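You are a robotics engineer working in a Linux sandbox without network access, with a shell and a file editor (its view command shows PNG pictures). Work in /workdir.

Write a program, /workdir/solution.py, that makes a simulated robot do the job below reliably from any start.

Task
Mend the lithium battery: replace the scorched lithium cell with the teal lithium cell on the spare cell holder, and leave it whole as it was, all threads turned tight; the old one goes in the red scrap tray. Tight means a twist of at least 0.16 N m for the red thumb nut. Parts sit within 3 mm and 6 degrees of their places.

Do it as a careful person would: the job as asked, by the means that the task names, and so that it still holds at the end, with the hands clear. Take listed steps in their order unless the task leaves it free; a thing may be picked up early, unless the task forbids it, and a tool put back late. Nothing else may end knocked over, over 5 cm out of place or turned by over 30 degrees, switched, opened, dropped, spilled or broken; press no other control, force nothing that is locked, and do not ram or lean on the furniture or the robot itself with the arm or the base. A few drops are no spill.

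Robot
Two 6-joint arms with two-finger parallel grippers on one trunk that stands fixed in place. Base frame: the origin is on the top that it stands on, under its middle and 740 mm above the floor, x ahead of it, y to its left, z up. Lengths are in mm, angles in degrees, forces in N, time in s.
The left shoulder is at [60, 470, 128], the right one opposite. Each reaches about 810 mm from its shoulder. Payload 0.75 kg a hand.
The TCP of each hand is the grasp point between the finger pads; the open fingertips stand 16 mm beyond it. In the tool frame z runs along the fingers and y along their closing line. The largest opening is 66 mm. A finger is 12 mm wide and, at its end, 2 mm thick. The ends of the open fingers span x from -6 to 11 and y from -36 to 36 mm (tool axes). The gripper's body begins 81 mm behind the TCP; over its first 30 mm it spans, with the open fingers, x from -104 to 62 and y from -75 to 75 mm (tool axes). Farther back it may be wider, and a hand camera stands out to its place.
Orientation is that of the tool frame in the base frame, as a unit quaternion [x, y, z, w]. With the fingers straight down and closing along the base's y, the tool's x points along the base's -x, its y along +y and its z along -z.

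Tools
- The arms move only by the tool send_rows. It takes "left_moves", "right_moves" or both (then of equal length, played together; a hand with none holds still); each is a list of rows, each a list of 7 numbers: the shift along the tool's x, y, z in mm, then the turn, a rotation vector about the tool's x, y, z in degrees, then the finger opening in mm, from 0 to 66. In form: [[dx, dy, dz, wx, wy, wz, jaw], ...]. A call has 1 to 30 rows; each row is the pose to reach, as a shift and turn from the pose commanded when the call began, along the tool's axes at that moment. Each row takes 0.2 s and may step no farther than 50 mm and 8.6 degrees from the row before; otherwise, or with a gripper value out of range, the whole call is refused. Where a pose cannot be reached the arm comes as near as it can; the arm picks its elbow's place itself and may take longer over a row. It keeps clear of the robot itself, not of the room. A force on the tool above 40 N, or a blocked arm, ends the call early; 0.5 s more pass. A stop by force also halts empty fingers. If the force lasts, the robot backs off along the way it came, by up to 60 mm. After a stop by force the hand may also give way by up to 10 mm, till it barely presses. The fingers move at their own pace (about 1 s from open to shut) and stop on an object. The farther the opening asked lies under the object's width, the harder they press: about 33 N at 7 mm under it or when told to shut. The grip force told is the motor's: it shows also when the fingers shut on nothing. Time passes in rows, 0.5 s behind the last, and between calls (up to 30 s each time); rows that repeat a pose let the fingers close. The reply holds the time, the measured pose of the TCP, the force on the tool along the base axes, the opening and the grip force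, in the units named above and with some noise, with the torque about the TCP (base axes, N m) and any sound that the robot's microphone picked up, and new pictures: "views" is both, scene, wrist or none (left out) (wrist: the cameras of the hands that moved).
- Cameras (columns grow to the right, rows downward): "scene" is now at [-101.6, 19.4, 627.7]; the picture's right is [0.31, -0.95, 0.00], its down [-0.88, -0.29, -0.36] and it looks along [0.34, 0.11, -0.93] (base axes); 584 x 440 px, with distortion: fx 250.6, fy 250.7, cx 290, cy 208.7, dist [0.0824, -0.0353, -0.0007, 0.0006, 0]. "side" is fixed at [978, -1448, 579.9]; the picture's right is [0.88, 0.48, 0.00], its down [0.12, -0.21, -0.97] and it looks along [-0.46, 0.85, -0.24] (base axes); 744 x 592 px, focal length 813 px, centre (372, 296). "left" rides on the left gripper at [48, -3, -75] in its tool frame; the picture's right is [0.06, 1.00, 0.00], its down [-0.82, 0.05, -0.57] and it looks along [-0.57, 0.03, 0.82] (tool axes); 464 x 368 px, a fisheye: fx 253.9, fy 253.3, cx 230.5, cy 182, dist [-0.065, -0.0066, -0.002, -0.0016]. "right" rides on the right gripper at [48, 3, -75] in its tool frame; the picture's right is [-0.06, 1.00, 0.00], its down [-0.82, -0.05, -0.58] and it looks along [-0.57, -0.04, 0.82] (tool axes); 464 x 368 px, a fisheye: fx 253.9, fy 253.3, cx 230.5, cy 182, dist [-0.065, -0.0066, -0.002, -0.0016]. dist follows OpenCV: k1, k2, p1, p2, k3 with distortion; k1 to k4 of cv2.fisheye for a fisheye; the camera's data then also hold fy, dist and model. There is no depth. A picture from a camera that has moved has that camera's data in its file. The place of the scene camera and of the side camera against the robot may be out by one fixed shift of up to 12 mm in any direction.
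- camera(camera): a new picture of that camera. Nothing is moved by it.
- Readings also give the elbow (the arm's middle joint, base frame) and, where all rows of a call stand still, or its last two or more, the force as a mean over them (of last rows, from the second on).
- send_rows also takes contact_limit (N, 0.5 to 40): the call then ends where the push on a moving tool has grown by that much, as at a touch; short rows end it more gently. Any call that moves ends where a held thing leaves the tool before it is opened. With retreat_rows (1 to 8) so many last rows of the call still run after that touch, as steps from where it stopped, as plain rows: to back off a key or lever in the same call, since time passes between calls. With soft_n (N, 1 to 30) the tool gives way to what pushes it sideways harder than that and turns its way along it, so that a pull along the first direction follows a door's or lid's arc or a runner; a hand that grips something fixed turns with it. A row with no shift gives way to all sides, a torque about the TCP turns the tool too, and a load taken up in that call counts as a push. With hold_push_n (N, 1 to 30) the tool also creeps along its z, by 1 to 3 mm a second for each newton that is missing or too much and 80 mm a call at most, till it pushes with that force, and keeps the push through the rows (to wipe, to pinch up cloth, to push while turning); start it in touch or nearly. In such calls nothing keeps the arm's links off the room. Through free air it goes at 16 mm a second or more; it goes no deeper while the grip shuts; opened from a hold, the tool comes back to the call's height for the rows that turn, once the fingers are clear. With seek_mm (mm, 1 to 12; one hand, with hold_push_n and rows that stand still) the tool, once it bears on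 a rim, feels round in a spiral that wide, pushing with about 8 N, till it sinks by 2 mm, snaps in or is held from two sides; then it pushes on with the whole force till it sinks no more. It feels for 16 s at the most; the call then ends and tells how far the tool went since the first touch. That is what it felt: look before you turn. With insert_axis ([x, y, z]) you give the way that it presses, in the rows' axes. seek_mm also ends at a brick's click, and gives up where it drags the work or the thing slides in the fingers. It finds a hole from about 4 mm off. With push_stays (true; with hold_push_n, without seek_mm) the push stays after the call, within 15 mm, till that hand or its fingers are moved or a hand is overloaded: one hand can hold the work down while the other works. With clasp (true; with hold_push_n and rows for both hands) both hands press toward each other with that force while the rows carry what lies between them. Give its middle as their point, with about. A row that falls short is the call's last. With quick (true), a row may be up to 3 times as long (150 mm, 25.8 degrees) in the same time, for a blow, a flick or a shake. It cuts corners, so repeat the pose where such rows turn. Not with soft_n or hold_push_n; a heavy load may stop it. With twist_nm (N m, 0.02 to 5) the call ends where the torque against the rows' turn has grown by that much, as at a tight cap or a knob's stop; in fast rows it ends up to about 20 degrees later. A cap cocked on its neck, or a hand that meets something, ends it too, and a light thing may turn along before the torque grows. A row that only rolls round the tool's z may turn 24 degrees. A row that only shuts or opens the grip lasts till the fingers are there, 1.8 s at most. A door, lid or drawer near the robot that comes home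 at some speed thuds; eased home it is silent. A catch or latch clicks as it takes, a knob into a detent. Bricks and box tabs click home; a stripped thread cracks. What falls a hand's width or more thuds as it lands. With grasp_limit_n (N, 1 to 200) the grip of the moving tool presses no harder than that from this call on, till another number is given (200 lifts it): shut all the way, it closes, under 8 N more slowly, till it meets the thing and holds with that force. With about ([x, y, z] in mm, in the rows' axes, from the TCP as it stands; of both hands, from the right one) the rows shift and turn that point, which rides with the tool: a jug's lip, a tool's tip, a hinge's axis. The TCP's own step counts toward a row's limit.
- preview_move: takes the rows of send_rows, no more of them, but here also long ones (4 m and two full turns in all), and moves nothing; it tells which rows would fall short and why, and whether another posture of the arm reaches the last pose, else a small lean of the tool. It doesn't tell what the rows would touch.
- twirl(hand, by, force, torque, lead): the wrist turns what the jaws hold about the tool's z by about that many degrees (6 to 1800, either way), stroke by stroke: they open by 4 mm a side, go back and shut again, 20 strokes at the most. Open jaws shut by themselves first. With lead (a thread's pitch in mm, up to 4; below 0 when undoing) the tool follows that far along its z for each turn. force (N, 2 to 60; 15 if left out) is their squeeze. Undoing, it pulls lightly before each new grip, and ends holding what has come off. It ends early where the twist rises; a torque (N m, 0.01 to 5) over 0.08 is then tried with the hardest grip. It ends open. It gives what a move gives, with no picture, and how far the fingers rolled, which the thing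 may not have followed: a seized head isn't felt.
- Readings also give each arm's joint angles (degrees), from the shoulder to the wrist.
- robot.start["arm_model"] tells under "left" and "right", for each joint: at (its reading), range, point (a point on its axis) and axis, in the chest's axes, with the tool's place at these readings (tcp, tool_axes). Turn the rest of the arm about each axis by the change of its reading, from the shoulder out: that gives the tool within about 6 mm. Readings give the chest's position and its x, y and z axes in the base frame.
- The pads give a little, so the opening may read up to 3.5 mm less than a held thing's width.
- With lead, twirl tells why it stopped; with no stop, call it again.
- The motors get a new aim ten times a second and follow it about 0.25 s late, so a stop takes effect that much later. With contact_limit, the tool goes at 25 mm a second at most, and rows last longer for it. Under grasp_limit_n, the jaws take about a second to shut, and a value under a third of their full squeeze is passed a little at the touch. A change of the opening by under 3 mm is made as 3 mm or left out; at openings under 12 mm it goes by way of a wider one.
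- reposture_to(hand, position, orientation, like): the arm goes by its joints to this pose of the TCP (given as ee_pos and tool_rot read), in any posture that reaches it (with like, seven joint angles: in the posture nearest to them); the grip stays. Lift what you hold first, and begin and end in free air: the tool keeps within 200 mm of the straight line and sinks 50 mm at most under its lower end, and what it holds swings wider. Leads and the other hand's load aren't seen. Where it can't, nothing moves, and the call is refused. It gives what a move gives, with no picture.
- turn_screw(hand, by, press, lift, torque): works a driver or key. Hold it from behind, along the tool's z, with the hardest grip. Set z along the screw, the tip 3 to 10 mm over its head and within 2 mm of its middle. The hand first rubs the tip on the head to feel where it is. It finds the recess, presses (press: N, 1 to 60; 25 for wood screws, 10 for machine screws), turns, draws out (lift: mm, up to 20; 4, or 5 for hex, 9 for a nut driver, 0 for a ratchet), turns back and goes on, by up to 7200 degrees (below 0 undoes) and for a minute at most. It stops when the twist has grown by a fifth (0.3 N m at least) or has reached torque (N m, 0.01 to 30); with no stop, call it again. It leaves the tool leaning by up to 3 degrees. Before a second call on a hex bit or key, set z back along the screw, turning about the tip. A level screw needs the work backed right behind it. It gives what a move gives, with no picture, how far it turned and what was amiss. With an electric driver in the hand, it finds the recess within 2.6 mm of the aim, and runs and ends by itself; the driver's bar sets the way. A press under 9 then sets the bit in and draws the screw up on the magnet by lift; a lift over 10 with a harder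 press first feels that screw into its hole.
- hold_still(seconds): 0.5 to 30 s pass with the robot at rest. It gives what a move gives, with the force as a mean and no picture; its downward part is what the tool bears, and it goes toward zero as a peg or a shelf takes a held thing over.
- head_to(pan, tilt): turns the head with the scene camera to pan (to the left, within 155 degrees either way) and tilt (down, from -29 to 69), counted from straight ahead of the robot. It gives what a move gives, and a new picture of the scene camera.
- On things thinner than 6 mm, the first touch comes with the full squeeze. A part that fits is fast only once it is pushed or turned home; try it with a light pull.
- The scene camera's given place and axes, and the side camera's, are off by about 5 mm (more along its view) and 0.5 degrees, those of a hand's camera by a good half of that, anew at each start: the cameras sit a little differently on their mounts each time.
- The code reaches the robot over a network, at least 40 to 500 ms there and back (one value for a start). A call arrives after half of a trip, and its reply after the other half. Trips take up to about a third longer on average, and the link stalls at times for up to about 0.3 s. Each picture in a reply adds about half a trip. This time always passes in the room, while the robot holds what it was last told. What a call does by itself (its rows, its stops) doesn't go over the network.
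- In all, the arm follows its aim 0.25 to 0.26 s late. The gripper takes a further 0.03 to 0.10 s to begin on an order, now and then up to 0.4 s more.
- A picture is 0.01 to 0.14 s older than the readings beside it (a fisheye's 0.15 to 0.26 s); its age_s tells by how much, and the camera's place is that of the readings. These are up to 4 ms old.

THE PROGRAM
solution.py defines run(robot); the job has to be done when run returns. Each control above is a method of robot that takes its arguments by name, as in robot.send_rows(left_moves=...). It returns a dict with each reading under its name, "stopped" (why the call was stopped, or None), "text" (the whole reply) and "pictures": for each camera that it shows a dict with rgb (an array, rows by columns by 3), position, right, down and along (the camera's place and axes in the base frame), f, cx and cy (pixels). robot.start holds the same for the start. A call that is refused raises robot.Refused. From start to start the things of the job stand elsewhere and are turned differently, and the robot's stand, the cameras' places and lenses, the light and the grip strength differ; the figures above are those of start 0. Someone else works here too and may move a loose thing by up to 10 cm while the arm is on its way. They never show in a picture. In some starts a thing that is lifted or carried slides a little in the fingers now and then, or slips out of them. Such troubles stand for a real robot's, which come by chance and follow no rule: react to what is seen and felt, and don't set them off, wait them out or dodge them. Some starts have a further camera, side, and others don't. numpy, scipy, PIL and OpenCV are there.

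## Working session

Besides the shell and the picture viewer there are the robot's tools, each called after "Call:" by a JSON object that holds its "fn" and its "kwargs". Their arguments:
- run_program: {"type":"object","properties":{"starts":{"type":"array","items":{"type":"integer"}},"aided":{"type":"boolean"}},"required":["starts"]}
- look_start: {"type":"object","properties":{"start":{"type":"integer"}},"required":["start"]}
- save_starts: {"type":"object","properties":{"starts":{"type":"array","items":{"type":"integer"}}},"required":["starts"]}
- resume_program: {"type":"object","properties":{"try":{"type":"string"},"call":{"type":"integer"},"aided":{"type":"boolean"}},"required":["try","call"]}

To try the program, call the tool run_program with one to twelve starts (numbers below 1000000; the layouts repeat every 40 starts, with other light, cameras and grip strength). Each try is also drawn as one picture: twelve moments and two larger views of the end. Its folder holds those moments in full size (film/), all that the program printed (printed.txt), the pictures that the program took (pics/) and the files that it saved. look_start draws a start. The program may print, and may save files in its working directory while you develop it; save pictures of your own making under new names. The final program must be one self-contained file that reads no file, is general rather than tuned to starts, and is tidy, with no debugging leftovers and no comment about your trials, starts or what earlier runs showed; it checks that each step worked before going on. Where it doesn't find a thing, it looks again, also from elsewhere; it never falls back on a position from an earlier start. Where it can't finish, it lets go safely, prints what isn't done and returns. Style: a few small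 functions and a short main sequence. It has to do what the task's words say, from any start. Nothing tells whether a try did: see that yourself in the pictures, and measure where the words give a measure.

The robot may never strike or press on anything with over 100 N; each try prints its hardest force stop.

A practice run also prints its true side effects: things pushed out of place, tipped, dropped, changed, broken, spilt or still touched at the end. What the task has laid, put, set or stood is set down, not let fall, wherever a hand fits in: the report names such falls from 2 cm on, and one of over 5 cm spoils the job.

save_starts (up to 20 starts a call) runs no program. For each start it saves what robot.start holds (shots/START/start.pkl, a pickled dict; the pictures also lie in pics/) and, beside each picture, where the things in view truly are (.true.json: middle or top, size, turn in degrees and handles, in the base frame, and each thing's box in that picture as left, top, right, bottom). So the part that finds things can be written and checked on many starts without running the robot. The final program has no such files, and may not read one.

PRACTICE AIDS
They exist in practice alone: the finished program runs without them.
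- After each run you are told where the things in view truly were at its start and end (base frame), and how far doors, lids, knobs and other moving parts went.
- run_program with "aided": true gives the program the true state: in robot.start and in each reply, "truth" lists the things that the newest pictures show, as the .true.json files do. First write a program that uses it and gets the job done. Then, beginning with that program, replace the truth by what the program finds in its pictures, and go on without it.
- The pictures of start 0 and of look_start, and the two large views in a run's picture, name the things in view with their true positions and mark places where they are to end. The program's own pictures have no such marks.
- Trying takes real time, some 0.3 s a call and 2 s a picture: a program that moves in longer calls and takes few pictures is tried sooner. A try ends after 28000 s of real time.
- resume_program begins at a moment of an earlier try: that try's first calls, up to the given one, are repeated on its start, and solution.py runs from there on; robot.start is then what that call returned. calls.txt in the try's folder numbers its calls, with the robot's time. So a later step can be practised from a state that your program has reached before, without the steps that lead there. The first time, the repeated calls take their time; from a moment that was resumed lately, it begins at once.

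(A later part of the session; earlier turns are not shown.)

Call:
{"fn": "run_program", "kwargs": {"starts": [50,57,60,40,41,63,64,69,44,45,46,47], "aided": true}}

```text
start 50: the program ran to its end; ended at 1101 s after 500 calls; force stops 0; side effects: none; picture: runs/027_start50/film.png
truly, at the start (base frame, mm): battery base middle [240.0, -50.0, 52.0], turned -57.0 degrees; teal lithium cell middle [223.0, -24.0, 41.0], turned -57.0 degrees; teal lithium cell middle [235.0, -42.0, 41.0], turned -57.0 degrees; teal lithium cell middle [222.0, -314.0, 9.0], turned 178.0 degrees; teal lithium cell middle [258.0, -77.0, 41.0], turned -57.0 degrees; grey battery hood middle [240.0, -50.0, 78.0], turned -57.0 degrees; red thumb nut middle [207.0, 0.0, 102.0], turned -57.0 degrees; red thumb nut middle [273.0, -101.0, 102.0], turned -57.0 degrees; scorched lithium cell middle [246.0, -59.0, 41.0], turned -57.0 degrees; red scrap tray top [191.0, 199.0, 4.0], turned -109.0 degrees; battery leaflet middle [445.0, -133.0, 133.0], turned -93.0 degrees; spare cell holder middle [220.0, -242.0, 11.0], turned -91.0 degrees; red scrap tray middle [191.0, 199.0, 14.0], turned -109.0 degrees; yellow polishing cloth middle [373.0, 310.0, 18.0], its own corners [[447.0, 290.0, 1.0], [462.0, 374.0, 7.0], [289.0, 287.0, 1.0], [364.0, 184.0, 1.0]], 29% lying open
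truly, at the end (base frame, mm): battery base middle [238.0, -47.0, 52.0], turned -61.0 degrees; teal lithium cell middle [223.0, -19.0, 41.0], turned -61.0 degrees; teal lithium cell middle [233.0, -38.0, 41.0], turned -61.0 degrees; teal lithium cell middle [243.0, -56.0, 41.0], turned 118.0 degrees; teal lithium cell middle [254.0, -74.0, 41.0], turned -61.0 degrees; grey battery hood middle [238.0, -46.0, 78.0], turned -61.0 degrees; red thumb nut middle [209.0, 6.0, 102.0], turned -129.0 degrees; red thumb nut middle [267.0, -99.0, 102.0], turned -107.0 degrees; scorched lithium cell middle [198.0, 203.0, 13.0], turned 141.0 degrees; red scrap tray top [191.0, 199.0, 4.0], turned -109.0 degrees; spare cell holder middle [220.0, -242.0, 11.0], turned -91.0 degrees; yellow polishing cloth middle [373.0, 310.0, 18.0], its own corners [[447.0, 290.0, 1.0], [462.0, 374.0, 7.0], [289.0, 287.0, 1.0], [364.0, 184.0, 1.0]], 29% lying open; red scrap tray middle [191.0, 199.0, 14.0], turned -109.0 degrees; battery leaflet middle [445.0, -133.0, 133.0], turned -93.0 degrees
Trouble: the spacer is not where it was
The battery is mended.

start 57: the program ran to its end; ended at 1210 s after 433 calls; force stops 0; side effects: none; picture: runs/027_start57/film.png
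truly, at the start (base frame, mm): battery base middle [194.0, -17.0, 52.0], turned -111.0 degrees; teal lithium cell middle [205.0, 13.0, 41.0], turned -111.0 degrees; teal lithium cell middle [197.0, -7.0, 41.0], turned -111.0 degrees; teal lithium cell middle [165.0, -270.0, 9.0], turned -71.0 degrees; teal lithium cell middle [182.0, -46.0, 41.0], turned -111.0 degrees; grey battery hood middle [194.0, -17.0, 78.0], turned -111.0 degrees; red thumb nut middle [215.0, 39.0, 102.0], turned -111.0 degrees; red thumb nut middle [172.0, -73.0, 102.0], turned -111.0 degrees; scorched lithium cell middle [190.0, -27.0, 41.0], turned -111.0 degrees; red scrap tray top [194.0, 170.0, 4.0], turned -105.0 degrees; battery leaflet middle [425.0, -171.0, 133.0], turned -88.0 degrees; red scrap tray middle [194.0, 170.0, 14.0], turned -105.0 degrees; yellow polishing cloth middle [373.0, 310.0, 18.0], its own corners [[447.0, 290.0, 1.0], [462.0, 374.0, 7.0], [289.0, 288.0, 1.0], [364.0, 185.0, 1.0]], 29% lying open; spare cell holder middle [232.0, -283.0, 11.0], turned -87.0 degrees
truly, at the end (base frame, mm): battery base middle [194.0, -17.0, 52.0], turned -110.0 degrees; teal lithium cell middle [205.0, 13.0, 41.0], turned -110.0 degrees; teal lithium cell middle [198.0, -7.0, 41.0], turned -110.0 degrees; teal lithium cell middle [165.0, -270.0, 9.0], turned -71.0 degrees; teal lithium cell middle [183.0, -46.0, 41.0], turned -110.0 degrees; orange cell spacer middle [194.0, -17.0, 71.0], turned -110.0 degrees; blue contact board middle [194.0, -17.0, 82.0], turned -110.0 degrees; grey battery hood middle [235.0, -157.0, 18.0], turned -120.0 degrees; red thumb nut middle [93.0, 241.0, 7.0], turned 111.0 degrees; red thumb nut middle [89.0, -244.0, 7.0], turned 129.0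 degrees; scorched lithium cell middle [190.0, -27.0, 41.0], turned -110.0 degrees; red scrap tray top [194.0, 170.0, 4.0], turned -105.0 degrees; spare cell holder middle [232.0, -283.0, 11.0], turned -87.0 degrees; yellow polishing cloth middle [373.0, 310.0, 18.0], its own corners [[447.0, 290.0, 1.0], [462.0, 374.0, 7.0], [289.0, 288.0, 1.0], [364.0, 185.0, 1.0]], 29% lying open; battery leaflet middle [425.0, -171.0, 133.0], turned -88.0 degrees; red scrap tray middle [194.0, 170.0, 14.0], turned -105.0 degrees
Trouble: the fingers have missed the board
Trouble: the board is nowhere to be seen
Trouble: the board is nowhere to be seen
Trouble: the board is nowhere to be seen
Trouble: the board is nowhere to be seen
Not done: take off the board, take off the spacer, find the scorched cell, put it into the tray, fit the spare cell, fit the spacer, fit the board, fit the hood, fit the nut, fit the nut

start 60: the program ran to its end; ended at 1155 s after 540 calls; force stops 1, the hardest at 44 N; side effects: none; picture: runs/027_start60/film.png
truly, at the start (base frame, mm): battery base middle [144.0, -8.0, 52.0], turned -117.0 degrees; teal lithium cell middle [158.0, 20.0, 41.0], turned -117.0 degrees; teal lithium cell middle [149.0, 1.0, 41.0], turned -117.0 degrees; teal lithium cell middle [224.0, -352.0, 9.0], turned 21.0 degrees; teal lithium cell middle [130.0, -36.0, 41.0], turned -117.0 degrees; grey battery hood middle [144.0, -8.0, 78.0], turned -117.0 degrees; red thumb nut middle [171.0, 46.0, 102.0], turned -117.0 degrees; red thumb nut middle [117.0, -62.0, 102.0], turned -117.0 degrees; scorched lithium cell middle [140.0, -17.0, 41.0], turned -117.0 degrees; red scrap tray top [200.0, 179.0, 4.0], turned -76.0 degrees; battery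 leaflet middle [360.0, -172.0, 133.0], turned -86.0 degrees; yellow polishing cloth middle [373.0, 310.0, 18.0], its own corners [[447.0, 290.0, 1.0], [462.0, 374.0, 7.0], [289.0, 287.0, 1.0], [364.0, 184.0, 1.0]], 29% lying open; red scrap tray middle [200.0, 179.0, 14.0], turned -76.0 degrees; spare cell holder middle [207.0, -279.0, 11.0], turned -94.0 degrees
truly, at the end (base frame, mm): battery base middle [146.0, -10.0, 52.0], turned -121.0 degrees; teal lithium cell middle [163.0, 17.0, 41.0], turned -120.0 degrees; teal lithium cell middle [152.0, -1.0, 41.0], turned -121.0 degrees; teal lithium cell middle [141.0, -19.0, 41.0], turned 34.0 degrees; teal lithium cell middle [130.0, -37.0, 41.0], turned -120.0 degrees; grey battery hood middle [146.0, -10.0, 78.0], turned -121.0 degrees; red thumb nut middle [177.0, 42.0, 102.0], turned -143.0 degrees; red thumb nut middle [116.0, -62.0, 102.0], turned -132.0 degrees; scorched lithium cell middle [201.0, 193.0, 13.0], turned -124.0 degrees; red scrap tray top [200.0, 179.0, 4.0], turned -76.0 degrees; spare cell holder middle [207.0, -279.0, 11.0], turned -94.0 degrees; battery leaflet middle [360.0, -172.0, 133.0], turned -86.0 degrees; yellow polishing cloth middle [373.0, 310.0, 18.0], its own corners [[447.0, 290.0, 1.0], [462.0, 374.0, 7.0], [289.0, 287.0, 1.0], [364.0, 184.0, 1.0]], 29% lying open; red scrap tray middle [200.0, 179.0, 14.0], turned -76.0 degrees
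Trouble: the right hand does not get to [ 110. -134.   19.]
The battery is mended.

start 40: the program ran to its end; ended at 1032 s after 453 calls; force stops 0; side effects: none; picture: runs/027_start40/film.png
truly, at the start (base frame, mm): battery base middle [139.0, 150.0, 52.0], turned 68.0 degrees; teal lithium cell middle [128.0, 121.0, 41.0], turned 68.0 degrees; teal lithium cell middle [136.0, 140.0, 41.0], turned 68.0 degrees; teal lithium cell middle [-43.0, 235.0, 33.0], turned 146.0 degrees; teal lithium cell middle [151.0, 179.0, 41.0], turned 68.0 degrees; grey battery hood middle [139.0, 150.0, 78.0], turned 68.0 degrees; red thumb nut middle [117.0, 95.0, 102.0], turned 68.0 degrees; red thumb nut middle [162.0, 206.0, 102.0], turned 68.0 degrees; scorched lithium cell middle [143.0, 160.0, 41.0], turned 68.0 degrees; red scrap tray top [8.0, -198.0, 4.0], turned 88.0 degrees
truly, at the end (base frame, mm): battery base middle [130.0, 154.0, 52.0], turned 70.0 degrees; teal lithium cell middle [119.0, 124.0, 41.0], turned 70.0 degrees; teal lithium cell middle [127.0, 144.0, 41.0], turned 70.0 degrees; teal lithium cell middle [133.0, 164.0, 41.0], turned 147.0 degrees; teal lithium cell middle [141.0, 183.0, 41.0], turned 70.0 degrees; grey battery hood middle [130.0, 153.0, 78.0], turned 70.0 degrees; red thumb nut middle [110.0, 97.0, 102.0], turned -87.0 degrees; red thumb nut middle [151.0, 210.0, 102.0], turned 4.0 degrees; scorched lithium cell middle [0.0, -199.0, 13.0], turned 137.0 degrees; red scrap tray top [8.0, -199.0, 4.0], turned 88.0 degrees; spare cell holder middle [0.0, 270.0, 11.0], turned 90.0 degrees; red scrap tray middle [8.0, -199.0, 14.0], turned 88.0 degrees
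The battery is mended.

start 41: the program ran to its end; ended at 1044 s after 406 calls; force stops 0; side effects: none; picture: runs/027_start41/film.png
truly, at the start (base frame, mm): battery base middle [266.0, -79.0, 52.0], turned -112.0 degrees; teal lithium cell middle [278.0, -49.0, 41.0], turned -112.0 degrees; teal lithium cell middle [270.0, -69.0, 41.0], turned -112.0 degrees; teal lithium cell middle [233.0, -273.0, 33.0], turned 140.0 degrees; teal lithium cell middle [255.0, -108.0, 41.0], turned -112.0 degrees; grey battery hood middle [266.0, -79.0, 78.0], turned -112.0 degrees; red thumb nut middle [288.0, -23.0, 102.0], turned -112.0 degrees; red thumb nut middle [244.0, -135.0, 102.0], turned -112.0 degrees; scorched lithium cell middle [262.0, -89.0, 41.0], turned -112.0 degrees; red scrap tray top [241.0, 162.0, 4.0], turned -81.0 degrees; battery leaflet middle [459.0, -59.0, 133.0], turned -88.0 degrees; red scrap tray middle [241.0, 162.0, 14.0], turned -81.0 degrees; spare cell holder middle [293.0, -240.0, 11.0], turned -96.0 degrees; yellow polishing cloth middle [423.0, 310.0, 18.0], its own corners [[497.0, 290.0, 1.0], [512.0, 374.0, 7.0], [339.0, 287.0, 1.0], [414.0, 184.0, 1.0]], 29% lying open
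truly, at the end (base frame, mm): battery base middle [267.0, -78.0, 52.0], turned -111.0 degrees; teal lithium cell middle [278.0, -49.0, 41.0], turned -111.0 degrees; teal lithium cell middle [271.0, -68.0, 41.0], turned -111.0 degrees; teal lithium cell middle [233.0, -273.0, 33.0], turned 140.0 degrees; teal lithium cell middle [256.0, -108.0, 41.0], turned -111.0 degrees; orange cell spacer middle [267.0, -78.0, 70.0], turned -111.0 degrees; blue contact board middle [11.0, -334.0, 9.0], turned -25.0 degrees; grey battery hood middle [44.0, -238.0, 18.0], turned -79.0 degrees; red thumb nut middle [140.0, -250.0, 7.0], turned 74.0 degrees; red thumb nut middle [102.0, -201.0, 7.0], turned 133.0 degrees; scorched lithium cell middle [263.0, -88.0, 41.0], turned -111.0 degrees; red scrap tray top [241.0, 162.0, 4.0], turned -81.0 degrees; spare cell holder middle [293.0, -240.0, 11.0], turned -96.0 degrees; yellow polishing cloth middle [423.0, 310.0, 18.0], its own corners [[497.0, 290.0, 1.0], [512.0, 374.0, 7.0], [339.0, 287.0, 1.0], [414.0, 184.0, 1.0]], 29% lying open; red scrap tray middle [241.0, 162.0, 14.0], turned -81.0 degrees; battery leaflet middle [459.0, -59.0, 133.0], turned -88.0 degrees
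Trouble: the battery is not where it was
Trouble: the battery is nowhere to be seen
Trouble: the battery is nowhere to be seen
Trouble: the battery is nowhere to be seen
Trouble: the battery is nowhere to be seen
Not done: take off the board, take off the spacer, find the scorched cell, put it into the tray, fit the spare cell, fit the spacer, fit the board, fit the hood, fit the nut, fit the nut

start 63: the program ran to its end; ended at 1076 s after 471 calls; force stops 0; side effects: none; picture: runs/027_start63/film.png
truly, at the start (base frame, mm): battery base middle [126.0, 151.0, 52.0], turned 63.0 degrees; teal lithium cell middle [112.0, 123.0, 41.0], turned 63.0 degrees; teal lithium cell middle [121.0, 142.0, 41.0], turned 63.0 degrees; teal lithium cell middle [-40.0, 300.0, 33.0], turned -14.0 degrees; teal lithium cell middle [140.0, 179.0, 41.0], turned 63.0 degrees; grey battery hood middle [126.0, 151.0, 78.0], turned 63.0 degrees; red thumb nut middle [99.0, 98.0, 102.0], turned 63.0 degrees; red thumb nut middle [153.0, 205.0, 102.0], turned 63.0 degrees; scorched lithium cell middle [131.0, 161.0, 41.0], turned 63.0 degrees; red scrap tray top [0.0, -163.0, 4.0], turned 124.0 degrees
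truly, at the end (base frame, mm): battery base middle [125.0, 154.0, 52.0], turned 59.0 degrees; teal lithium cell middle [109.0, 126.0, 41.0], turned 59.0 degrees; teal lithium cell middle [120.0, 145.0, 41.0], turned 59.0 degrees; teal lithium cell middle [130.0, 163.0, 41.0], turned -24.0 degrees; teal lithium cell middle [141.0, 181.0, 41.0], turned 59.0 degrees; grey battery hood middle [125.0, 154.0, 78.0], turned 59.0 degrees; red thumb nut middle [94.0, 102.0, 102.0], turned -45.0 degrees; red thumb nut middle [156.0, 205.0, 102.0], turned 66.0 degrees; scorched lithium cell middle [-14.0, -152.0, 13.0], turned 113.0 degrees; red scrap tray top [0.0, -163.0, 4.0], turned 124.0 degrees; spare cell holder middle [-30.0, 236.0, 11.0], turned 103.0 degrees; red scrap tray middle [0.0, -163.0, 14.0], turned 124.0 degrees
The battery is mended.

start 64: the program ran to its end; ended at 900 s after 322 calls; force stops 0; side effects: none; picture: runs/027_start64/film.png
truly, at the start (base frame, mm): battery base middle [135.0, -34.0, 52.0], turned 104.0 degrees; teal lithium cell middle [143.0, -64.0, 41.0], turned 104.0 degrees; teal lithium cell middle [137.0, -44.0, 41.0], turned 104.0 degrees; teal lithium cell middle [-43.0, 237.0, 33.0], turned -120.0 degrees; teal lithium cell middle [127.0, -3.0, 41.0], turned 104.0 degrees; grey battery hood middle [135.0, -34.0, 78.0], turned 104.0 degrees; red thumb nut middle [150.0, -92.0, 102.0], turned 104.0 degrees; red thumb nut middle [120.0, 24.0, 102.0], turned 104.0 degrees; scorched lithium cell middle [132.0, -24.0, 41.0], turned 104.0 degrees; red scrap tray top [0.0, -165.0, 4.0], turned 82.0 degrees; red scrap tray middle [0.0, -165.0, 14.0], turned 82.0 degrees
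truly, at the end (base frame, mm): battery base middle [136.0, -35.0, 52.0], turned 103.0 degrees; teal lithium cell middle [143.0, -65.0, 41.0], turned 103.0 degrees; teal lithium cell middle [139.0, -45.0, 41.0], turned 103.0 degrees; teal lithium cell middle [-43.0, 237.0, 33.0], turned -120.0 degrees; teal lithium cell middle [129.0, -4.0, 41.0], turned 103.0 degrees; orange cell spacer middle [136.0, -35.0, 71.0], turned 103.0 degrees; blue contact board middle [237.0, -13.0, 9.0], turned 126.0 degrees; grey battery hood middle [180.0, -268.0, 18.0], turned 60.0 degrees; red thumb nut middle [109.0, -244.0, 7.0], turned 16.0 degrees; red thumb nut middle [104.0, 239.0, 7.0], turned 18.0 degrees; scorched lithium cell middle [134.0, -24.0, 41.0], turned 103.0 degrees; red scrap tray top [0.0, -165.0, 4.0], turned 82.0 degrees; spare cell holder middle [-6.0, 308.0, 11.0], turned 87.0 degrees
Trouble: the battery is not where it was
Trouble: the battery is nowhere to be seen
Trouble: the battery is nowhere to be seen
Trouble: the battery is nowhere to be seen
Trouble: the battery is nowhere to be seen
Not done: take off the board, take off the spacer, find the scorched cell, put it into the tray, fit the spare cell, fit the spacer, fit the board, fit the hood, fit the nut, fit the nut

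start 69: the program ran to its end; ended at 1227 s after 487 calls; force stops 1, the hardest at 40 N; side effects: none; picture: runs/027_start69/film.png
truly, at the start (base frame, mm): battery base middle [125.0, 47.0, 52.0], turned -111.0 degrees; teal lithium cell middle [137.0, 76.0, 41.0], turned -111.0 degrees; teal lithium cell middle [129.0, 57.0, 41.0], turned -111.0 degrees; teal lithium cell middle [287.0, -243.0, 37.0], turned -109.0 degrees; teal lithium cell middle [114.0, 17.0, 41.0], turned -111.0 degrees; grey battery hood middle [125.0, 47.0, 78.0], turned -111.0 degrees; red thumb nut middle [147.0, 103.0, 102.0], turned -111.0 degrees; red thumb nut middle [104.0, -9.0, 102.0], turned -111.0 degrees; scorched lithium cell middle [122.0, 37.0, 41.0], turned -111.0 degrees; red scrap tray top [242.0, 297.0, 4.0], turned -88.0 degrees; yellow polishing cloth middle [423.0, 360.0, 18.0], its own corners [[497.0, 340.0, 1.0], [512.0, 424.0, 7.0], [339.0, 337.0, 1.0], [414.0, 234.0, 1.0]], 29% lying open; spare cell holder middle [287.0, -243.0, 11.0], turned -109.0 degrees; red scrap tray middle [242.0, 297.0, 14.0], turned -88.0 degrees
truly, at the end (base frame, mm): battery base middle [121.0, 46.0, 52.0], turned -107.0 degrees; teal lithium cell middle [131.0, 76.0, 41.0], turned -108.0 degrees; teal lithium cell middle [124.0, 57.0, 41.0], turned -108.0 degrees; teal lithium cell middle [117.0, 37.0, 41.0], turned -81.0 degrees; teal lithium cell middle [111.0, 16.0, 41.0], turned -107.0 degrees; grey battery hood middle [120.0, 46.0, 78.0], turned -107.0 degrees; red thumb nut middle [139.0, 104.0, 102.0], turned 142.0 degrees; red thumb nut middle [103.0, -11.0, 102.0], turned -3.0 degrees; scorched lithium cell middle [246.0, 309.0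, 13.0], turned -157.0 degrees; red scrap tray top [242.0, 297.0, 4.0], turned -88.0 degrees; red scrap tray middle [242.0, 297.0, 14.0], turned -88.0 degrees; spare cell holder middle [287.0, -244.0, 11.0], turned -109.0 degrees; yellow polishing cloth middle [423.0, 360.0, 18.0], its own corners [[497.0, 340.0, 1.0], [512.0, 424.0, 7.0], [339.0, 337.0, 1.0], [414.0, 234.0, 1.0]], 29% lying open
Trouble: the right hand does not get to [129.  65. 168.]
Trouble: the spacer is not where it was
The battery is mended.

start 44: the program ran to its end; ended at 1491 s after 595 calls; force stops 0; side effects: none; picture: runs/027_start44/film.png
truly, at the start (base frame, mm): battery base middle [236.0, -119.0, 52.0], turned -124.0 degrees; teal lithium cell middle [253.0, -93.0, 41.0], turned -124.0 degrees; teal lithium cell middle [242.0, -111.0, 41.0], turned -124.0 degrees; teal lithium cell middle [188.0, -240.0, 33.0], turned -177.0 degrees; teal lithium cell middle [218.0, -146.0, 41.0], turned -124.0 degrees; grey battery hood middle [236.0, -119.0, 78.0], turned -124.0 degrees; red thumb nut middle [269.0, -70.0, 102.0], turned -124.0 degrees; red thumb nut middle [203.0, -169.0, 102.0], turned -124.0 degrees; scorched lithium cell middle [230.0, -128.0, 41.0], turned -124.0 degrees; red scrap tray top [196.0, 200.0, 4.0], turned -85.0 degrees; battery leaflet middle [463.0, -55.0, 133.0], turned -89.0 degrees; spare cell holder middle [229.0, -309.0, 11.0], turned -97.0 degrees; red scrap tray middle [196.0, 200.0, 14.0], turned -85.0 degrees; yellow polishing cloth middle [373.0, 310.0, 18.0], its own corners [[447.0, 290.0, 1.0], [462.0, 374.0, 7.0], [289.0, 288.0, 1.0], [364.0, 185.0, 1.0]], 29% lying open
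truly, at the end (base frame, mm): battery base middle [237.0, -121.0, 52.0], turned -123.0 degrees; teal lithium cell middle [254.0, -94.0, 41.0], turned -123.0 degrees; teal lithium cell middle [243.0, -112.0, 41.0], turned -122.0 degrees; teal lithium cell middle [232.0, -130.0, 41.0], turned -178.0 degrees; teal lithium cell middle [220.0, -148.0, 41.0], turned -122.0 degrees; orange cell spacer middle [238.0, -121.0, 70.0], turned -123.0 degrees; grey battery hood middle [238.0, -121.0, 78.0], turned -123.0 degrees; red thumb nut middle [269.0, -70.0, 102.0], turned 66.0 degrees; red thumb nut middle [205.0, -172.0, 102.0], turned 152.0 degrees; scorched lithium cell middle [219.0, 205.0, 13.0], turned -170.0 degrees; red scrap tray top [194.0, 199.0, 4.0], turned -86.0 degrees; spare cell holder middle [229.0, -309.0, 11.0], turned -97.0 degrees; yellow polishing cloth middle [373.0, 310.0, 18.0], its own corners [[447.0, 290.0, 1.0], [462.0, 374.0, 7.0], [289.0, 288.0, 1.0], [364.0, 185.0, 1.0]], 29% lying open; red scrap tray middle [194.0, 199.0, 14.0], turned -86.0 degrees
Trouble: the nut does not come off
Trouble: the nut does not come off
Trouble: the nut does not come off
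Trouble: the nut does not come off
Trouble: the board is not where it was
The battery is mended.

start 45: the program ran to its end; ended at 1015 s after 438 calls; force stops 0; side effects: none; picture: runs/027_start45/film.png
truly, at the start (base frame, mm): battery base middle [270.0, 138.0, 52.0], turned -74.0 degrees; teal lithium cell middle [262.0, 168.0, 41.0], turned -74.0 degrees; teal lithium cell middle [267.0, 148.0, 41.0], turned -74.0 degrees; teal lithium cell middle [337.0, -74.0, 33.0], turned -15.0 degrees; teal lithium cell middle [279.0, 108.0, 41.0], turned -74.0 degrees; grey battery hood middle [270.0, 138.0, 78.0], turned -74.0 degrees; red thumb nut middle [254.0, 196.0, 102.0], turned -74.0 degrees; red thumb nut middle [286.0, 80.0, 102.0], turned -74.0 degrees; scorched lithium cell middle [273.0, 128.0, 41.0], turned -74.0 degrees; red scrap tray top [249.0, 348.0, 4.0], turned -78.0 degrees; red scrap tray middle [249.0, 348.0, 14.0], turned -78.0 degrees; yellow polishing cloth middle [423.0, 460.0, 18.0], its own corners [[497.0, 440.0, 1.0], [512.0, 524.0, 7.0], [339.0, 437.0, 1.0], [414.0, 334.0, 1.0]], 29% lying open; spare cell holder middle [280.0, -140.0, 11.0], turned -106.0 degrees; battery leaflet middle [490.0, 42.0, 133.0], turned -94.0 degrees
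truly, at the end (base frame, mm): battery base middle [268.0, 141.0, 52.0], turned -79.0 degrees; teal lithium cell middle [262.0, 172.0, 41.0], turned -79.0 degrees; teal lithium cell middle [266.0, 151.0, 41.0], turned -79.0 degrees; teal lithium cell middle [270.0, 131.0, 41.0], turned -24.0 degrees; teal lithium cell middle [274.0, 110.0, 41.0], turned -79.0 degrees; grey battery hood middle [268.0, 141.0, 78.0], turned -79.0 degrees; red thumb nut middle [256.0, 200.0, 102.0], turned -98.0 degrees; red thumb nut middle [279.0, 82.0, 102.0], turned -173.0 degrees; scorched lithium cell middle [245.0, 352.0, 13.0], turned -128.0 degrees; red scrap tray top [249.0, 348.0, 4.0], turned -78.0 degrees; red scrap tray middle [249.0, 348.0, 14.0], turned -78.0 degrees; yellow polishing cloth middle [423.0, 460.0, 18.0], its own corners [[497.0, 440.0, 1.0], [512.0, 524.0, 7.0], [339.0, 437.0, 1.0], [414.0, 334.0, 1.0]], 29% lying open; spare cell holder middle [280.0, -140.0, 11.0], turned -106.0 degrees
The battery is mended.

start 46: the program ran to its end; ended at 992 s after 460 calls; force stops 0; side effects: none; picture: runs/027_start46/film.png
truly, at the start (base frame, mm): battery base middle [201.0, 75.0, 52.0], turned -65.0 degrees; teal lithium cell middle [188.0, 104.0, 41.0], turned -65.0 degrees; teal lithium cell middle [197.0, 85.0, 41.0], turned -65.0 degrees; teal lithium cell middle [218.0, -169.0, 33.0], turned 142.0 degrees; teal lithium cell middle [215.0, 47.0, 41.0], turned -65.0 degrees; grey battery hood middle [201.0, 75.0, 78.0], turned -65.0 degrees; red thumb nut middle [176.0, 129.0, 102.0], turned -65.0 degrees; red thumb nut middle [227.0, 21.0, 102.0], turned -65.0 degrees; scorched lithium cell middle [206.0, 66.0,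 41.0], turned -65.0 degrees; red scrap tray top [210.0, 366.0, 4.0], turned -94.0 degrees; yellow polishing cloth middle [373.0, 460.0, 18.0], its own corners [[447.0, 440.0, 1.0], [462.0, 524.0, 7.0], [289.0, 437.0, 1.0], [364.0, 334.0, 1.0]], 29% lying open; red scrap tray middle [210.0, 366.0, 14.0], turned -94.0 degrees; battery leaflet middle [411.0, 28.0, 133.0], turned -87.0 degrees
truly, at the end (base frame, mm): battery base middle [197.0, 77.0, 52.0], turned -66.0 degrees; teal lithium cell middle [184.0, 106.0, 41.0], turned -66.0 degrees; teal lithium cell middle [193.0, 87.0, 41.0], turned -66.0 degrees; teal lithium cell middle [202.0, 68.0, 41.0], turned -165.0 degrees; teal lithium cell middle [210.0, 48.0, 41.0], turned -66.0 degrees; grey battery hood middle [197.0, 77.0, 78.0], turned -65.0 degrees; red thumb nut middle [173.0, 132.0, 102.0], turned -107.0 degrees; red thumb nut middle [222.0, 22.0, 102.0], turned 147.0 degrees; scorched lithium cell middle [215.0, 383.0, 13.0], turned -123.0 degrees; red scrap tray top [210.0, 366.0, 4.0], turned -94.0 degrees; red scrap tray middle [210.0, 366.0, 14.0], turned -94.0 degrees; yellow polishing cloth middle [373.0, 460.0, 18.0], its own corners [[447.0, 440.0, 1.0], [462.0, 524.0, 7.0], [289.0, 437.0, 1.0], [364.0, 334.0, 1.0]], 29% lying open; spare cell holder middle [225.0, -77.0, 11.0], turned -93.0 degrees
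The battery is mended.

start 47: the program ran to its end; ended at 1035 s after 446 calls; force stops 0; side effects: none; picture: runs/027_start47/film.png
truly, at the start (base frame, mm): battery base middle [184.0, 52.0, 52.0], turned -125.0 degrees; teal lithium cell middle [202.0, 78.0, 41.0], turned -125.0 degrees; teal lithium cell middle [190.0, 61.0, 41.0], turned -125.0 degrees; teal lithium cell middle [252.0, -259.0, 37.0], turned -100.0 degrees; teal lithium cell middle [166.0, 27.0, 41.0], turned -125.0 degrees; grey battery hood middle [184.0, 52.0, 78.0], turned -125.0 degrees; red thumb nut middle [218.0, 102.0, 102.0], turned -125.0 degrees; red thumb nut middle [150.0, 3.0, 102.0], turned -125.0 degrees; scorched lithium cell middle [178.0, 44.0, 41.0], turned -125.0 degrees; red scrap tray top [240.0, 270.0, 4.0], turned -90.0 degrees; spare cell holder middle [252.0, -259.0, 11.0], turned -100.0 degrees; red scrap tray middle [240.0, 270.0, 14.0], turned -90.0 degrees; yellow polishing cloth middle [423.0, 360.0, 18.0], its own corners [[497.0, 340.0, 1.0], [512.0, 424.0, 7.0], [339.0, 337.0, 1.0], [414.0, 234.0, 1.0]], 29% lying open; battery leaflet middle [432.0, 8.0, 133.0], turned -85.0 degrees
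truly, at the end (base frame, mm): battery base middle [183.0, 56.0, 52.0], turned -127.0 degrees; teal lithium cell middle [202.0, 81.0, 41.0], turned -127.0 degrees; teal lithium cell middle [189.0, 64.0, 41.0], turned -127.0 degrees; teal lithium cell middle [176.0, 47.0, 41.0], turned -101.0 degrees; teal lithium cell middle [164.0, 31.0, 41.0], turned -127.0 degrees; grey battery hood middle [183.0, 55.0, 78.0], turned -127.0 degrees; red thumb nut middle [219.0, 104.0, 102.0], turned 173.0 degrees; red thumb nut middle [146.0, 8.0, 102.0], turned -125.0 degrees; scorched lithium cell middle [241.0, 276.0, 13.0], turned 161.0 degrees; red scrap tray top [240.0, 270.0, 4.0], turned -90.0 degrees; spare cell holder middle [253.0, -260.0, 11.0], turned -100.0 degrees; red scrap tray middle [240.0, 270.0, 14.0], turned -90.0 degrees; yellow polishing cloth middle [423.0, 360.0, 18.0], its own corners [[497.0, 340.0, 1.0], [512.0, 424.0, 7.0], [339.0, 337.0, 1.0], [414.0, 234.0, 1.0]], 29% lying open
The battery is mended.
```

```bash
cd /workdir && cat > ctx.sh <<'E'
#!/bin/bash
# ctx.sh RUN START [before] [after] [count]
f=$(printf "runs/%03d_start%s/debug.txt" $1 $2)
grep -n -m ${5:-1} -B${3:-10} -A${4:-6} "^Trouble" $f | cut -c1-200
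E
chmod +x ctx.sh; for s in 57 41 64; do echo "--- $s"; ./ctx.sh 27 $s 9 8; done
```

```text
--- 57
54-   sight hood 25 battery [ 0.1 -0.4  0.   0.4] 0.86
55-   sight hood 5 battery [-0.   0.1  0.   0. ] 0.90
56-   hold hood [-0.3 -0.7 -0.1  0.1  0.1  0. ] z 31.8 0.92 41.0 px 2.8 true [-9 -1 -1] t0/1
57-   spot hood [ 244 -156    0] 60 28.0
58-   hold hood [-0.3 -0.1 -3.4 -0.1  0.7 -0.3] z 35.2 0.98 41.0 px 6.2 true [-10  -1  -1] t0/0
59-   sight hood 8 hood [ 1.5  0.4  1.  -0.2] 0.83
60-== 4 take off the board call 141 t=415
61-   sight board 25 battery [ 0.1 -0.9  0.   0. ] 0.87
62-   sight board 5 battery [0. 0. 0. 0.] 0.92
63:Trouble: the fingers have missed the board
64-   at call 154 t=442
65-scene board [(0.53, array([248., -20.,   0.]))]
66-   confirm board [(0.36, 0.2, array([198.6, -93.3,  -0.1])), (0.3, 0.38, array([217.3, -40.1,   0. ]))] [194.0, -17.0] 73.0 y-110.0 t0
67-scene board [(0.57, array([248., -24.,   0.]))]
68-   confirm board [(0.3, 0.16, array([228.7,  19.2,   0.3]))] [194.0, -17.0] 73.0 y-110.0 t0
69-scene board [(0.53, array([248., -16.,   0.]))]
70-   confirm board [(0.36, 0.19, array([197.9, -93.2,  -0. ])), (0.3, 0.23, array([229.7, -12.9,   0.1]))] [194.0, -17.0] 73.0 y-110.0 t0
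71-   confirm board [(0.35, 0.17, array([191.3,  88.6,   0.1]))] [194.0, -17.0] 73.0 y-110.0 t0
--- 41
55-   sight hood 5 battery [ 0.1  0.3  0.  -0. ] 0.96
56-   hold hood [-0.3  0.5  0.1 -0.1  0.1 -0.1] z 32.5 0.91 41.0 px 2.3 true [ 1  4 -1] t0/0
57-   spot hood [  40 -240    0] 100 28.775198
58-   SOUND heard: thud
59-   hold hood [-0.1 -0.   0.  -0.1  0.1 -0. ] z 32.5 0.97 41.0 px 0.2 true [ 3  1 -1] t1/1
60-   sight hood 8 hood [0.8 1.1 0.4 0.1] 0.88
61-== 4 take off the board call 139 t=361
62-   sight board 25 battery [-0.5 -0.5 -0.  -0.1] 0.50
63-   sight board 5 battery [-0.1 -0.7 -0.  -0. ] 0.49
64:Trouble: the battery is not where it was
65-   at call 147 t=377
66-scene battery [(0.48, array([  20., -268.,    0.]))]
67-scene battery [(0.46, array([  20., -268.,    0.]))]
68-scene battery [(0.48, array([  20., -268.,    0.]))]
69-   confirm battery [] [267.0, -78.0] 0.0 y-111.0 t0
70-   confirm battery [] [267.0, -78.0] 0.0 y-111.0 t0
71-   confirm battery [] [267.0, -78.0] 0.0 y-111.0 t0
72-   confirm battery [] [267.0, -78.0] 0.0 y-111.0 t0
--- 64
51-   sight hood 25 battery [ 2.1 -0.4 -0.  -0.8] 0.90
52-   sight hood 5 battery [-0.   0.1  0.  -0.1] 0.90
53-   hold hood [ 0.1 -0.5  0.2 -0.   0.1  0. ] z 31.9 1.00 40.9 px 2.2 true [12 -3  0] t0/1
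54-   spot hood [ 172 -264    0] 60 33.5752
55-   hold hood [-0.  -0.1  0.  -0.1  0.  -0. ] z 31.9 1.00 40.9 px 0.2 true [ 9 -3 -1] t0/1
56-   sight hood 8 hood [-0.7 -0.8  1.4  0. ] 0.91
57-== 4 take off the board call 138 t=386
58-   sight board 25 battery [ 0.1 -0.1 -0.   0.1] 0.51
59-   sight board 5 battery [-0.5 -0.3 -0.   0. ] 0.48
60:Trouble: the battery is not where it was
61-   at call 146 t=403
62-scene battery [(0.38, array([188., -12.,   0.]))]
63-scene battery [(0.37, array([192., -12.,   0.]))]
64-scene battery [(0.38, array([184., -16.,   0.]))]
65-   confirm battery [] [136.0, -35.0] 0.0 y103.0 t0
66-   confirm battery [(0.37, 0.07, array([292., -20.,  -0.]))] [136.0, -35.0] 0.0 y103.0 t0
67-   confirm battery [] [180.0, -268.0] 0.0 y60.0 t0
68-   confirm battery [] [180.0, -268.0] 0.0 y60.0 t0
```

```bash
cd /workdir && for s in 60 69 50; do echo "--- $s"; ./ctx.sh 27 $s 10 8; done; echo; sed -n '/^== 1 /,/^== 3 /p' runs/027_start44/debug.txt | cut -c1-160 | head -70
```

```text
--- 60
84-   sight spare cell 25 spare cell [ 0.8 -0.2 -0.   0.1] 0.83
85-   sight spare cell 5 spare cell [ 0.8 -0.3  0.  -0. ] 0.81
86-   hold spare cell [ 1.2 -0.  -0.3 -0.5 -0.8 -0.1] z 8.4 0.69 16.9 px 2.5 true [-6 -4 -1] t90/91
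87-   redness 0.13
88-   spot spare cell [  88 -144    0] 200 20.7876
89-   slid 0.51 0.52 [-0.5 -0.3 -0.6 -0.8 -1.9 -0.1]
90-   hold spare cell [ 0.6 -0.2  0.7 -0.2  1.6  0. ] z 7.8 0.51 16.9 px 1.6 true [-4 -3  0] t89/88
91-   sight spare cell 25 spare cell [-1.3  1.1 -0.   0.3] 0.97
92-   sight spare cell 5 spare cell [ 1.5  0.5 -0.   0.1] 0.87
93-   STOP stopped in row 5 (right hand): the force on the tool passed its limit at 44 N (the readings are from after the stop); th []
94:Trouble: the right hand does not get to [ 110. -134.   19.]
95-   at call 264 t=586
96-   sight spare cell 25 spare cell [-1.9 -1.2 -0.   0. ] 0.91
97-   sight spare cell 5 spare cell [ 1.6  0.4 -0.  -0.2] 0.89
98-   hold spare cell [ 0.8  0.  -0.3  0.1 -0.8  0. ] z 7.6 0.59 16.9 px 0.8 true [-4 -3  0] t90/91
99-   redness -0.03
100-   spot spare cell [ -68 -144    0] 180 24.7876
101-   hold spare cell [ 0.2 -0.1 -0.1 -0.3 -0.1 -0. ] z 8.2 0.82 16.9 px 0.7 true [-3 -1  2] t90/90
102-   sight spare cell 25 spare cell [-0.3 -0.2 -0.  -0.3] 0.94
--- 69
82-   tray 0.002002002002002002
83-   hold scorched cell [ 2.7 -0.2  0.8 -0.1 -1.8  0. ] z 56.0 0.96 16.8 px 4.1 true [  4 -10   3] t56/57
84-   sight tray 30 tray [ 0.1 -0.1 -0.1  0. ] 0.94
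85-   tray 0.06606606606606606
86-== 8 fit the spare cell call 221 t=583
87-   sight spare cell 25 spare cell [ 0.8  0.2 -0.1 -0. ] 0.73
88-   sight spare cell 5 spare cell [-0.1  0.2  0.9 -0. ] 0.63
89-   hold spare cell [ 2.8 -0.8 -0.   0.5 -1.4  0. ] z 53.9 0.65 16.8 px 5.5 true [-4 -2  3] t1/1
90-   sight battery 25 battery [-1.4 -5.8  0.  -1.5] 0.83
91-   STOP stopped in row 4 (right hand): the force on the tool passed its limit at 40 N (the readings are from after the stop); th []
92:Trouble: the right hand does not get to [129.  65. 168.]
93-   at call 238 t=617
94-   spot spare cell [ 112 -168    0] 80 33.6
95-   hold spare cell [-3.1 -0.1  0.9 -0.3  1.8 -0. ] z 53.1 0.88 16.8 px 5.0 true [ 0 -4  2] t2/2
96-   sight spare cell 8 spare cell [-0.1 -1.8 -1.2 -0. ] 0.70
97-   sight spare cell 25 spare cell [ 0.1 -0.  -0.2 -0. ] 0.73
98-   sight spare cell 5 spare cell [ 0.1  0.3 -0.3  0. ] 0.72
99-   hold spare cell [ 0.4 -1.  -0.5  0.3  0.6 -0. ] z 53.7 0.89 16.8 px 5.4 true [ 0 -3  2] t1/1
100-   sight battery 25 battery [ 0.4  0.3  0.  -0. ] 0.82
--- 50
102-   hold spare cell [-0.3 -1.4  0.7 -0.8  0.3 -0. ] z 54.0 0.84 16.7 px 2.2 true [-5 -4  1] t1/1
103-   gate 73 [0.5 0.3] [ 0.7  0.1 -0. ] at 65.6 true 67 t2
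104-   gate 24 [ 0.6 -0. ] [ 0.4 -0.7 -0.1] at 16.1 true 17 t2
105-   gate 16 [ 0.4 -0.7] [ 0.8 -0.3 -0.1] at 7.2 true 9 t2
106-   hold spare cell [-0.1 -0.5  0.3 -0.2  0.  -0. ] z 53.7 0.74 16.7 px 0.7 true [-6 -5  1] t2/0
107-   sight spare cell 6 battery [ 0.9  0.5 -0.  -0.1] 0.85
108-   seat spare cell [-0.1  0.2 -0.3 -0.1  0.1  0. ] 0.82 true [-6 -4  1] t0/0
109-== 9 fit the spacer call 283 t=636
110-   sight spacer 25 spacer [-0.8 -0.9  1.5  0.1] 0.99
111-   sight spacer 5 spacer [-0.  0. -0.  0.] 0.00
112:Trouble: the spacer is not where it was
113-   at call 288 t=646
114-scene spacer [(0.97, array([ -60., -300.,    0.]))]
115-   confirm spacer [(0.88, 1.0, array([ -53.4, -303.7,    0.4])), (0.3, 1.0, array([ -53.4, -303.7,    0.3]))] [-58.0, -303.0] 0.0 y-79.0 t0
116-   sight spacer 25 spacer [-0.2  0.4  0.6 -0.1] 1.00
117-   sight spacer 5 spacer [ 0.6  1.8 -1.7 -0.1] 1.00
118-   hold spacer [ 0.9 -0.7 -0.5 -0.1 -0.1  0. ] z 18.4 0.90 29.2 px 3.5 true [-6 -3  0] t0/0
119-   sight battery 25 battery [-1.   0.  -0.  -0.2] 0.83
120-   sight battery 6 battery [ 0.1 -0.1 -0.   0.1] 0.84

== 1 take off the nut call 35 t=84
   sight nut 25 battery [-0.  -0.2 -0.   0.2] 0.94
   sight nut 5 battery [-0.3 -0.  -0.  -0.1] 0.93
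   off [-0.4  0.2 -0.8] stroke -319 z 95.2 m 0.83 w 22.7 -0.12 z96 rel 0 tilt 0 base [236.0, -119.0] -124
   off [-0.3 -0.3 -0.4] stroke -318 z 94.8 m 0.80 w 22.7 -0.05 z96 rel 40 tilt 0 base [236.0, -119.0] -124
   off [-0.6 -1.   0.2] stroke -319 z 95.0 m 0.81 w 22.4 -0.04 z97 rel 84 tilt 0 base [236.0, -119.0] -124
   off [-0.7 -1.1  0.3] stroke -319 z 95.4 m 0.81 w 22.7 -0.08 z98 rel 123 tilt 0 base [236.0, -119.0] -124
   off [ 0.7 -2.1  0.9] stroke -318 z 96.3 m 0.80 w 22.4 -0.06 z98 rel 165 tilt 0 base [237.0, -120.0] -124
   off [ 0.5 -1.9  0.6] stroke -319 z 96.8 m 0.77 w 22.7 -0.06 z99 rel -150 tilt 0 base [237.0, -120.0] -123
   off [ 0.4 -1.8  0.6] stroke -318 z 97.4 m 0.80 w 22.4 -0.05 z100 rel -109 tilt 0 base [237.0, -120.0] -123
   off [-0.1 -1.1  0.8] stroke -319 z 98.2 m 0.79 w 22.1 -0.03 z100 rel -66 tilt 0 base [237.0, -120.0] -123
   off [-0.2 -1.8  0.2] stroke -319 z 98.4 m 0.80 w 22.7 -0.02 z100 rel -27 tilt 0 base [237.0, -120.0] -123
   off [-0.  -1.8  0.3] stroke -319 z 98.7 m 0.86 w 22.4 -0.02 z100 rel 14 tilt 0 base [237.0, -120.0] -123
   off [ 0.  -1.7  0.1] stroke -319 z 98.7 m 0.81 w 22.4 -0.01 z100 rel 56 tilt 0 base [237.0, -120.0] -123
   off [-0.1 -1.5  0. ] stroke -319 z 98.8 m 0.81 w 22.7 0.02 z100 rel 95 tilt 0 base [237.0, -120.0] -123
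Trouble: the nut does not come off
   at call 69 t=205
   sight nut 25 battery [ 1.2 -0.5 -0.   0.4] 0.81
   sight nut 5 battery [ 0.1 -0.3 -0.   0. ] 0.77
   off [-0.7 -2.3  1.7] stroke -319 z 97.7 m 0.68 w 22.4 -0.02 z100 rel 135 tilt 0 base [237.0, -120.0] -123
   off [-0.5 -1.8  0.5] stroke -319 z 98.3 m 0.73 w 22.4 -0.00 z100 rel 177 tilt 0 base [237.0, -120.0] -123
   off [-0.9 -1.1  0.3] stroke -319 z 98.6 m 0.68 w 22.7 0.01 z100 rel -146 tilt 0 base [237.0, -120.0] -123
   off [-0.  -1.   0.1] stroke -320 z 98.7 m 0.77 w 22.4 -0.04 z100 rel -105 tilt 0 base [237.0, -120.0] -123
   off [ 0.  -0.9 -0.2] stroke -319 z 98.5 m 0.73 w 22.4 0.02 z100 rel -65 tilt 0 base [237.0, -120.0] -123
   off [-0.4 -1.3  0.2] stroke -318 z 98.7 m 0.79 w 22.7 -0.00 z100 rel -27 tilt 0 base [237.0, -120.0] -123
   off [-0.3 -1.2  0. ] stroke -320 z 98.7 m 0.79 w 22.4 -0.03 z100 rel 15 tilt 0 base [237.0, -120.0] -123
   off [-0.6 -1.1 -0.1] stroke -320 z 98.6 m 0.77 w 22.4 -0.09 z100 rel 55 tilt 0 base [237.0, -120.0] -123
   off [-0.2 -1.2  0.1] stroke -318 z 98.7 m 0.83 w 22.7 -0.02 z100 rel 95 tilt 0 base [237.0, -120.0] -123
   off [-0.1 -0.8 -0. ] stroke -319 z 98.7 m 0.83 w 22.4 0.01 z100 rel 137 tilt 0 base [237.0, -120.0] -123
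   off [-0.4 -1.5 -0.2] stroke -319 z 98.5 m 0.84 w 22.4 -0.06 z100 rel 178 tilt 0 base [237.0, -120.0] -123
   off [-0.5 -1.6  0.1] stroke -319 z 98.6 m 0.83 w 22.7 -0.02 z100 rel -142 tilt 0 base [237.0, -120.0] -123
Trouble: the nut does not come off
   at call 110 t=342
   sight nut 25 battery [ 0.1  0.  -0.   0. ] 0.82
   sight nut 5 battery [-0.1 -0.1 -0.  -0. ] 0.73
   off [-0.4 -1.7  1.5] stroke -319 z 97.5 m 0.67 w 22.1 0.01 z100 rel -102 tilt 0 base [237.0, -120.0] -123
   off [-0.2 -1.7  1. ] stroke -319 z 98.5 m 0.75 w 22.7 -0.02 z100 rel -59 tilt 0 base [238.0, -121.0] -123
   off [ 0.2 -0.4  0.3] stroke -319 z 98.8 m 0.77 w 22.7 -0.02 z100 rel -21 tilt 0 base [238.0, -121.0] -123
   off [ 0.5 -0.9 -0.3] stroke -319 z 98.6 m 0.81 w 22.1 -0.01 z100 rel 21 tilt 0 base [238.0, -121.0] -123
   off [-0.2 -1.4  0.1] stroke -319 z 98.6 m 0.76 w 22.7 -0.02 z100 rel 62 tilt 0 base [238.0, -121.0] -123
   off [ 0.  -1.5  0.3] stroke -319 z 98.9 m 0.78 w 22.4 -0.00 z100 rel 102 tilt 0 base [238.0, -121.0] -123
   off [-0.  -1.6 -0.2] stroke -319 z 98.7 m 0.83 w 22.4 -0.04 z100 rel 145 tilt 0 base [238.0, -121.0] -123
   off [ 0.1 -0.9 -0.2] stroke -319 z 98.5 m 0.81 w 22.7 -0.00 z100 rel -176 tilt 0 base [238.0, -121.0] -123
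   off [ 0.2 -1.3  0.1] stroke -319 z 98.6 m 0.80 w 22.4 -0.00 z100 rel -135 tilt 0 base [238.0, -121.0] -123
   off [-0.1 -1.5  0. ] stroke -320 z 98.6 m 0.87 w 22.4 -0.04 z100 rel -94 tilt 0 base [238.0, -121.0] -123
   off [-0.  -1.5 -0.1] stroke -319 z 98.5 m 0.79 w 22.7 -0.03 z100 rel -54 tilt 0 base [238.0, -121.0] -123
   off [-0.4 -1.3 -0.2] stroke -319 z 98.2 m 0.80 w 22.1 0.01 z100 rel -13 tilt 0 base [238.0, -121.0] -123
Trouble: the nut does not come off
   at call 150 t=477
   sight nut 25 battery [ 0.9 -0.1 -0.   0.3] 0.82
   sight nut 5 battery [ 0.2 -0.  -0.  -0.1] 0.79
   off [-0.9 -2.2  1.7] stroke -319 z 97.7 m 0.70 w 22.1 -0.03 z100 rel 28 tilt 0 base [238.0, -121.0] -123
   off [-0.9 -1.7  0.7] stroke -319 z 98.4 m 0.72 w 22.7 -0.04 z100 rel 66 tilt 0 base [238.0, -121.0] -123
   off [-0.4 -1.3  0.1] stroke -318 z 98.4 m 0.80 w 22.4 -0.04 z100 rel 106 tilt 0 base [238.0, -121.0] -123
   off [-0.5 -1.2  0. ] stroke -319 z 98.5 m 0.80 w 22.4 -0.04 z100 rel 148 tilt 0 base [238.0, -121.0] -123
   off [-0.3 -0.9 -0. ] stroke -319 z 98.5 m 0.81 w 22.7 -0.02 z100 rel -173 tilt 0 base [238.0, -121.0] -123
   off [-0.4 -1.6 -0.1] stroke -319 z 98.4 m 0.75 w 22.1 -0.01 z100 rel -131 tilt 0 base [238.0, -121.0] -123
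   off [-0.4 -1.5 -0.1] stroke -319 z 98.3 m 0.78 w 22.7 -0.04 z100 rel -90 tilt 0 base [238.0, -121.0] -123
   off [-0.4 -1.8 -0.1] stroke -320 z 98.2 m 0.81 w 22.7 0.01 z100 rel -50 tilt 0 base [238.0, -121.0] -123
   off [-0.1 -1.4 -0. ] stroke -319 z 98.2 m 0.83 w 22.1 -0.02 z100 rel -9 tilt 0 base [238.0, -121.0] -123
   off [-0.1 -1.2  0.2] stroke -319 z 98.4 m 0.79 w 22.7 -0.03 z100 rel 31 tilt 0 base [238.0, -121.0] -123
   off [-0.4 -1.6 -0.1] stroke -319 z 98.3 m 0.86 w 22.7 -0.07 z100 rel 73 tilt 0 base [238.0, -121.0] -123
   off [-0.4 -0.7  0.1] stroke -319 z 98.4 m 0.76 w 22.4 -0.06 z100 rel 113 tilt 0 base [238.0, -121.0] -123
Trouble: the nut does not come off
   at call 188 t=608
   sight nut 25 battery [0.1 0.1 0.  0.1] 0.81
   sight nut 5 battery [-0.4 -0.2 -0.  -0.1] 0.76
   off [-0.1 -1.8  1.8] stroke -319 z 97.8 m 0.72 w 22.7 -0.01 z100 rel 154 tilt 0 base [238.0, -120.0] -123
   off [-0.  -1.1  0.5] stroke -318 z 98.2 m 0.79 w 22.4 0.01 z100 rel -165 tilt 0 base [238.0, -121.0] -123
   off [-0.4 -1.1  0.1] stroke -319 z 98.3 m 0.79 w 22.4 -0.05 z100 rel -124 tilt 0 base [238.0, -121.0] -123
```

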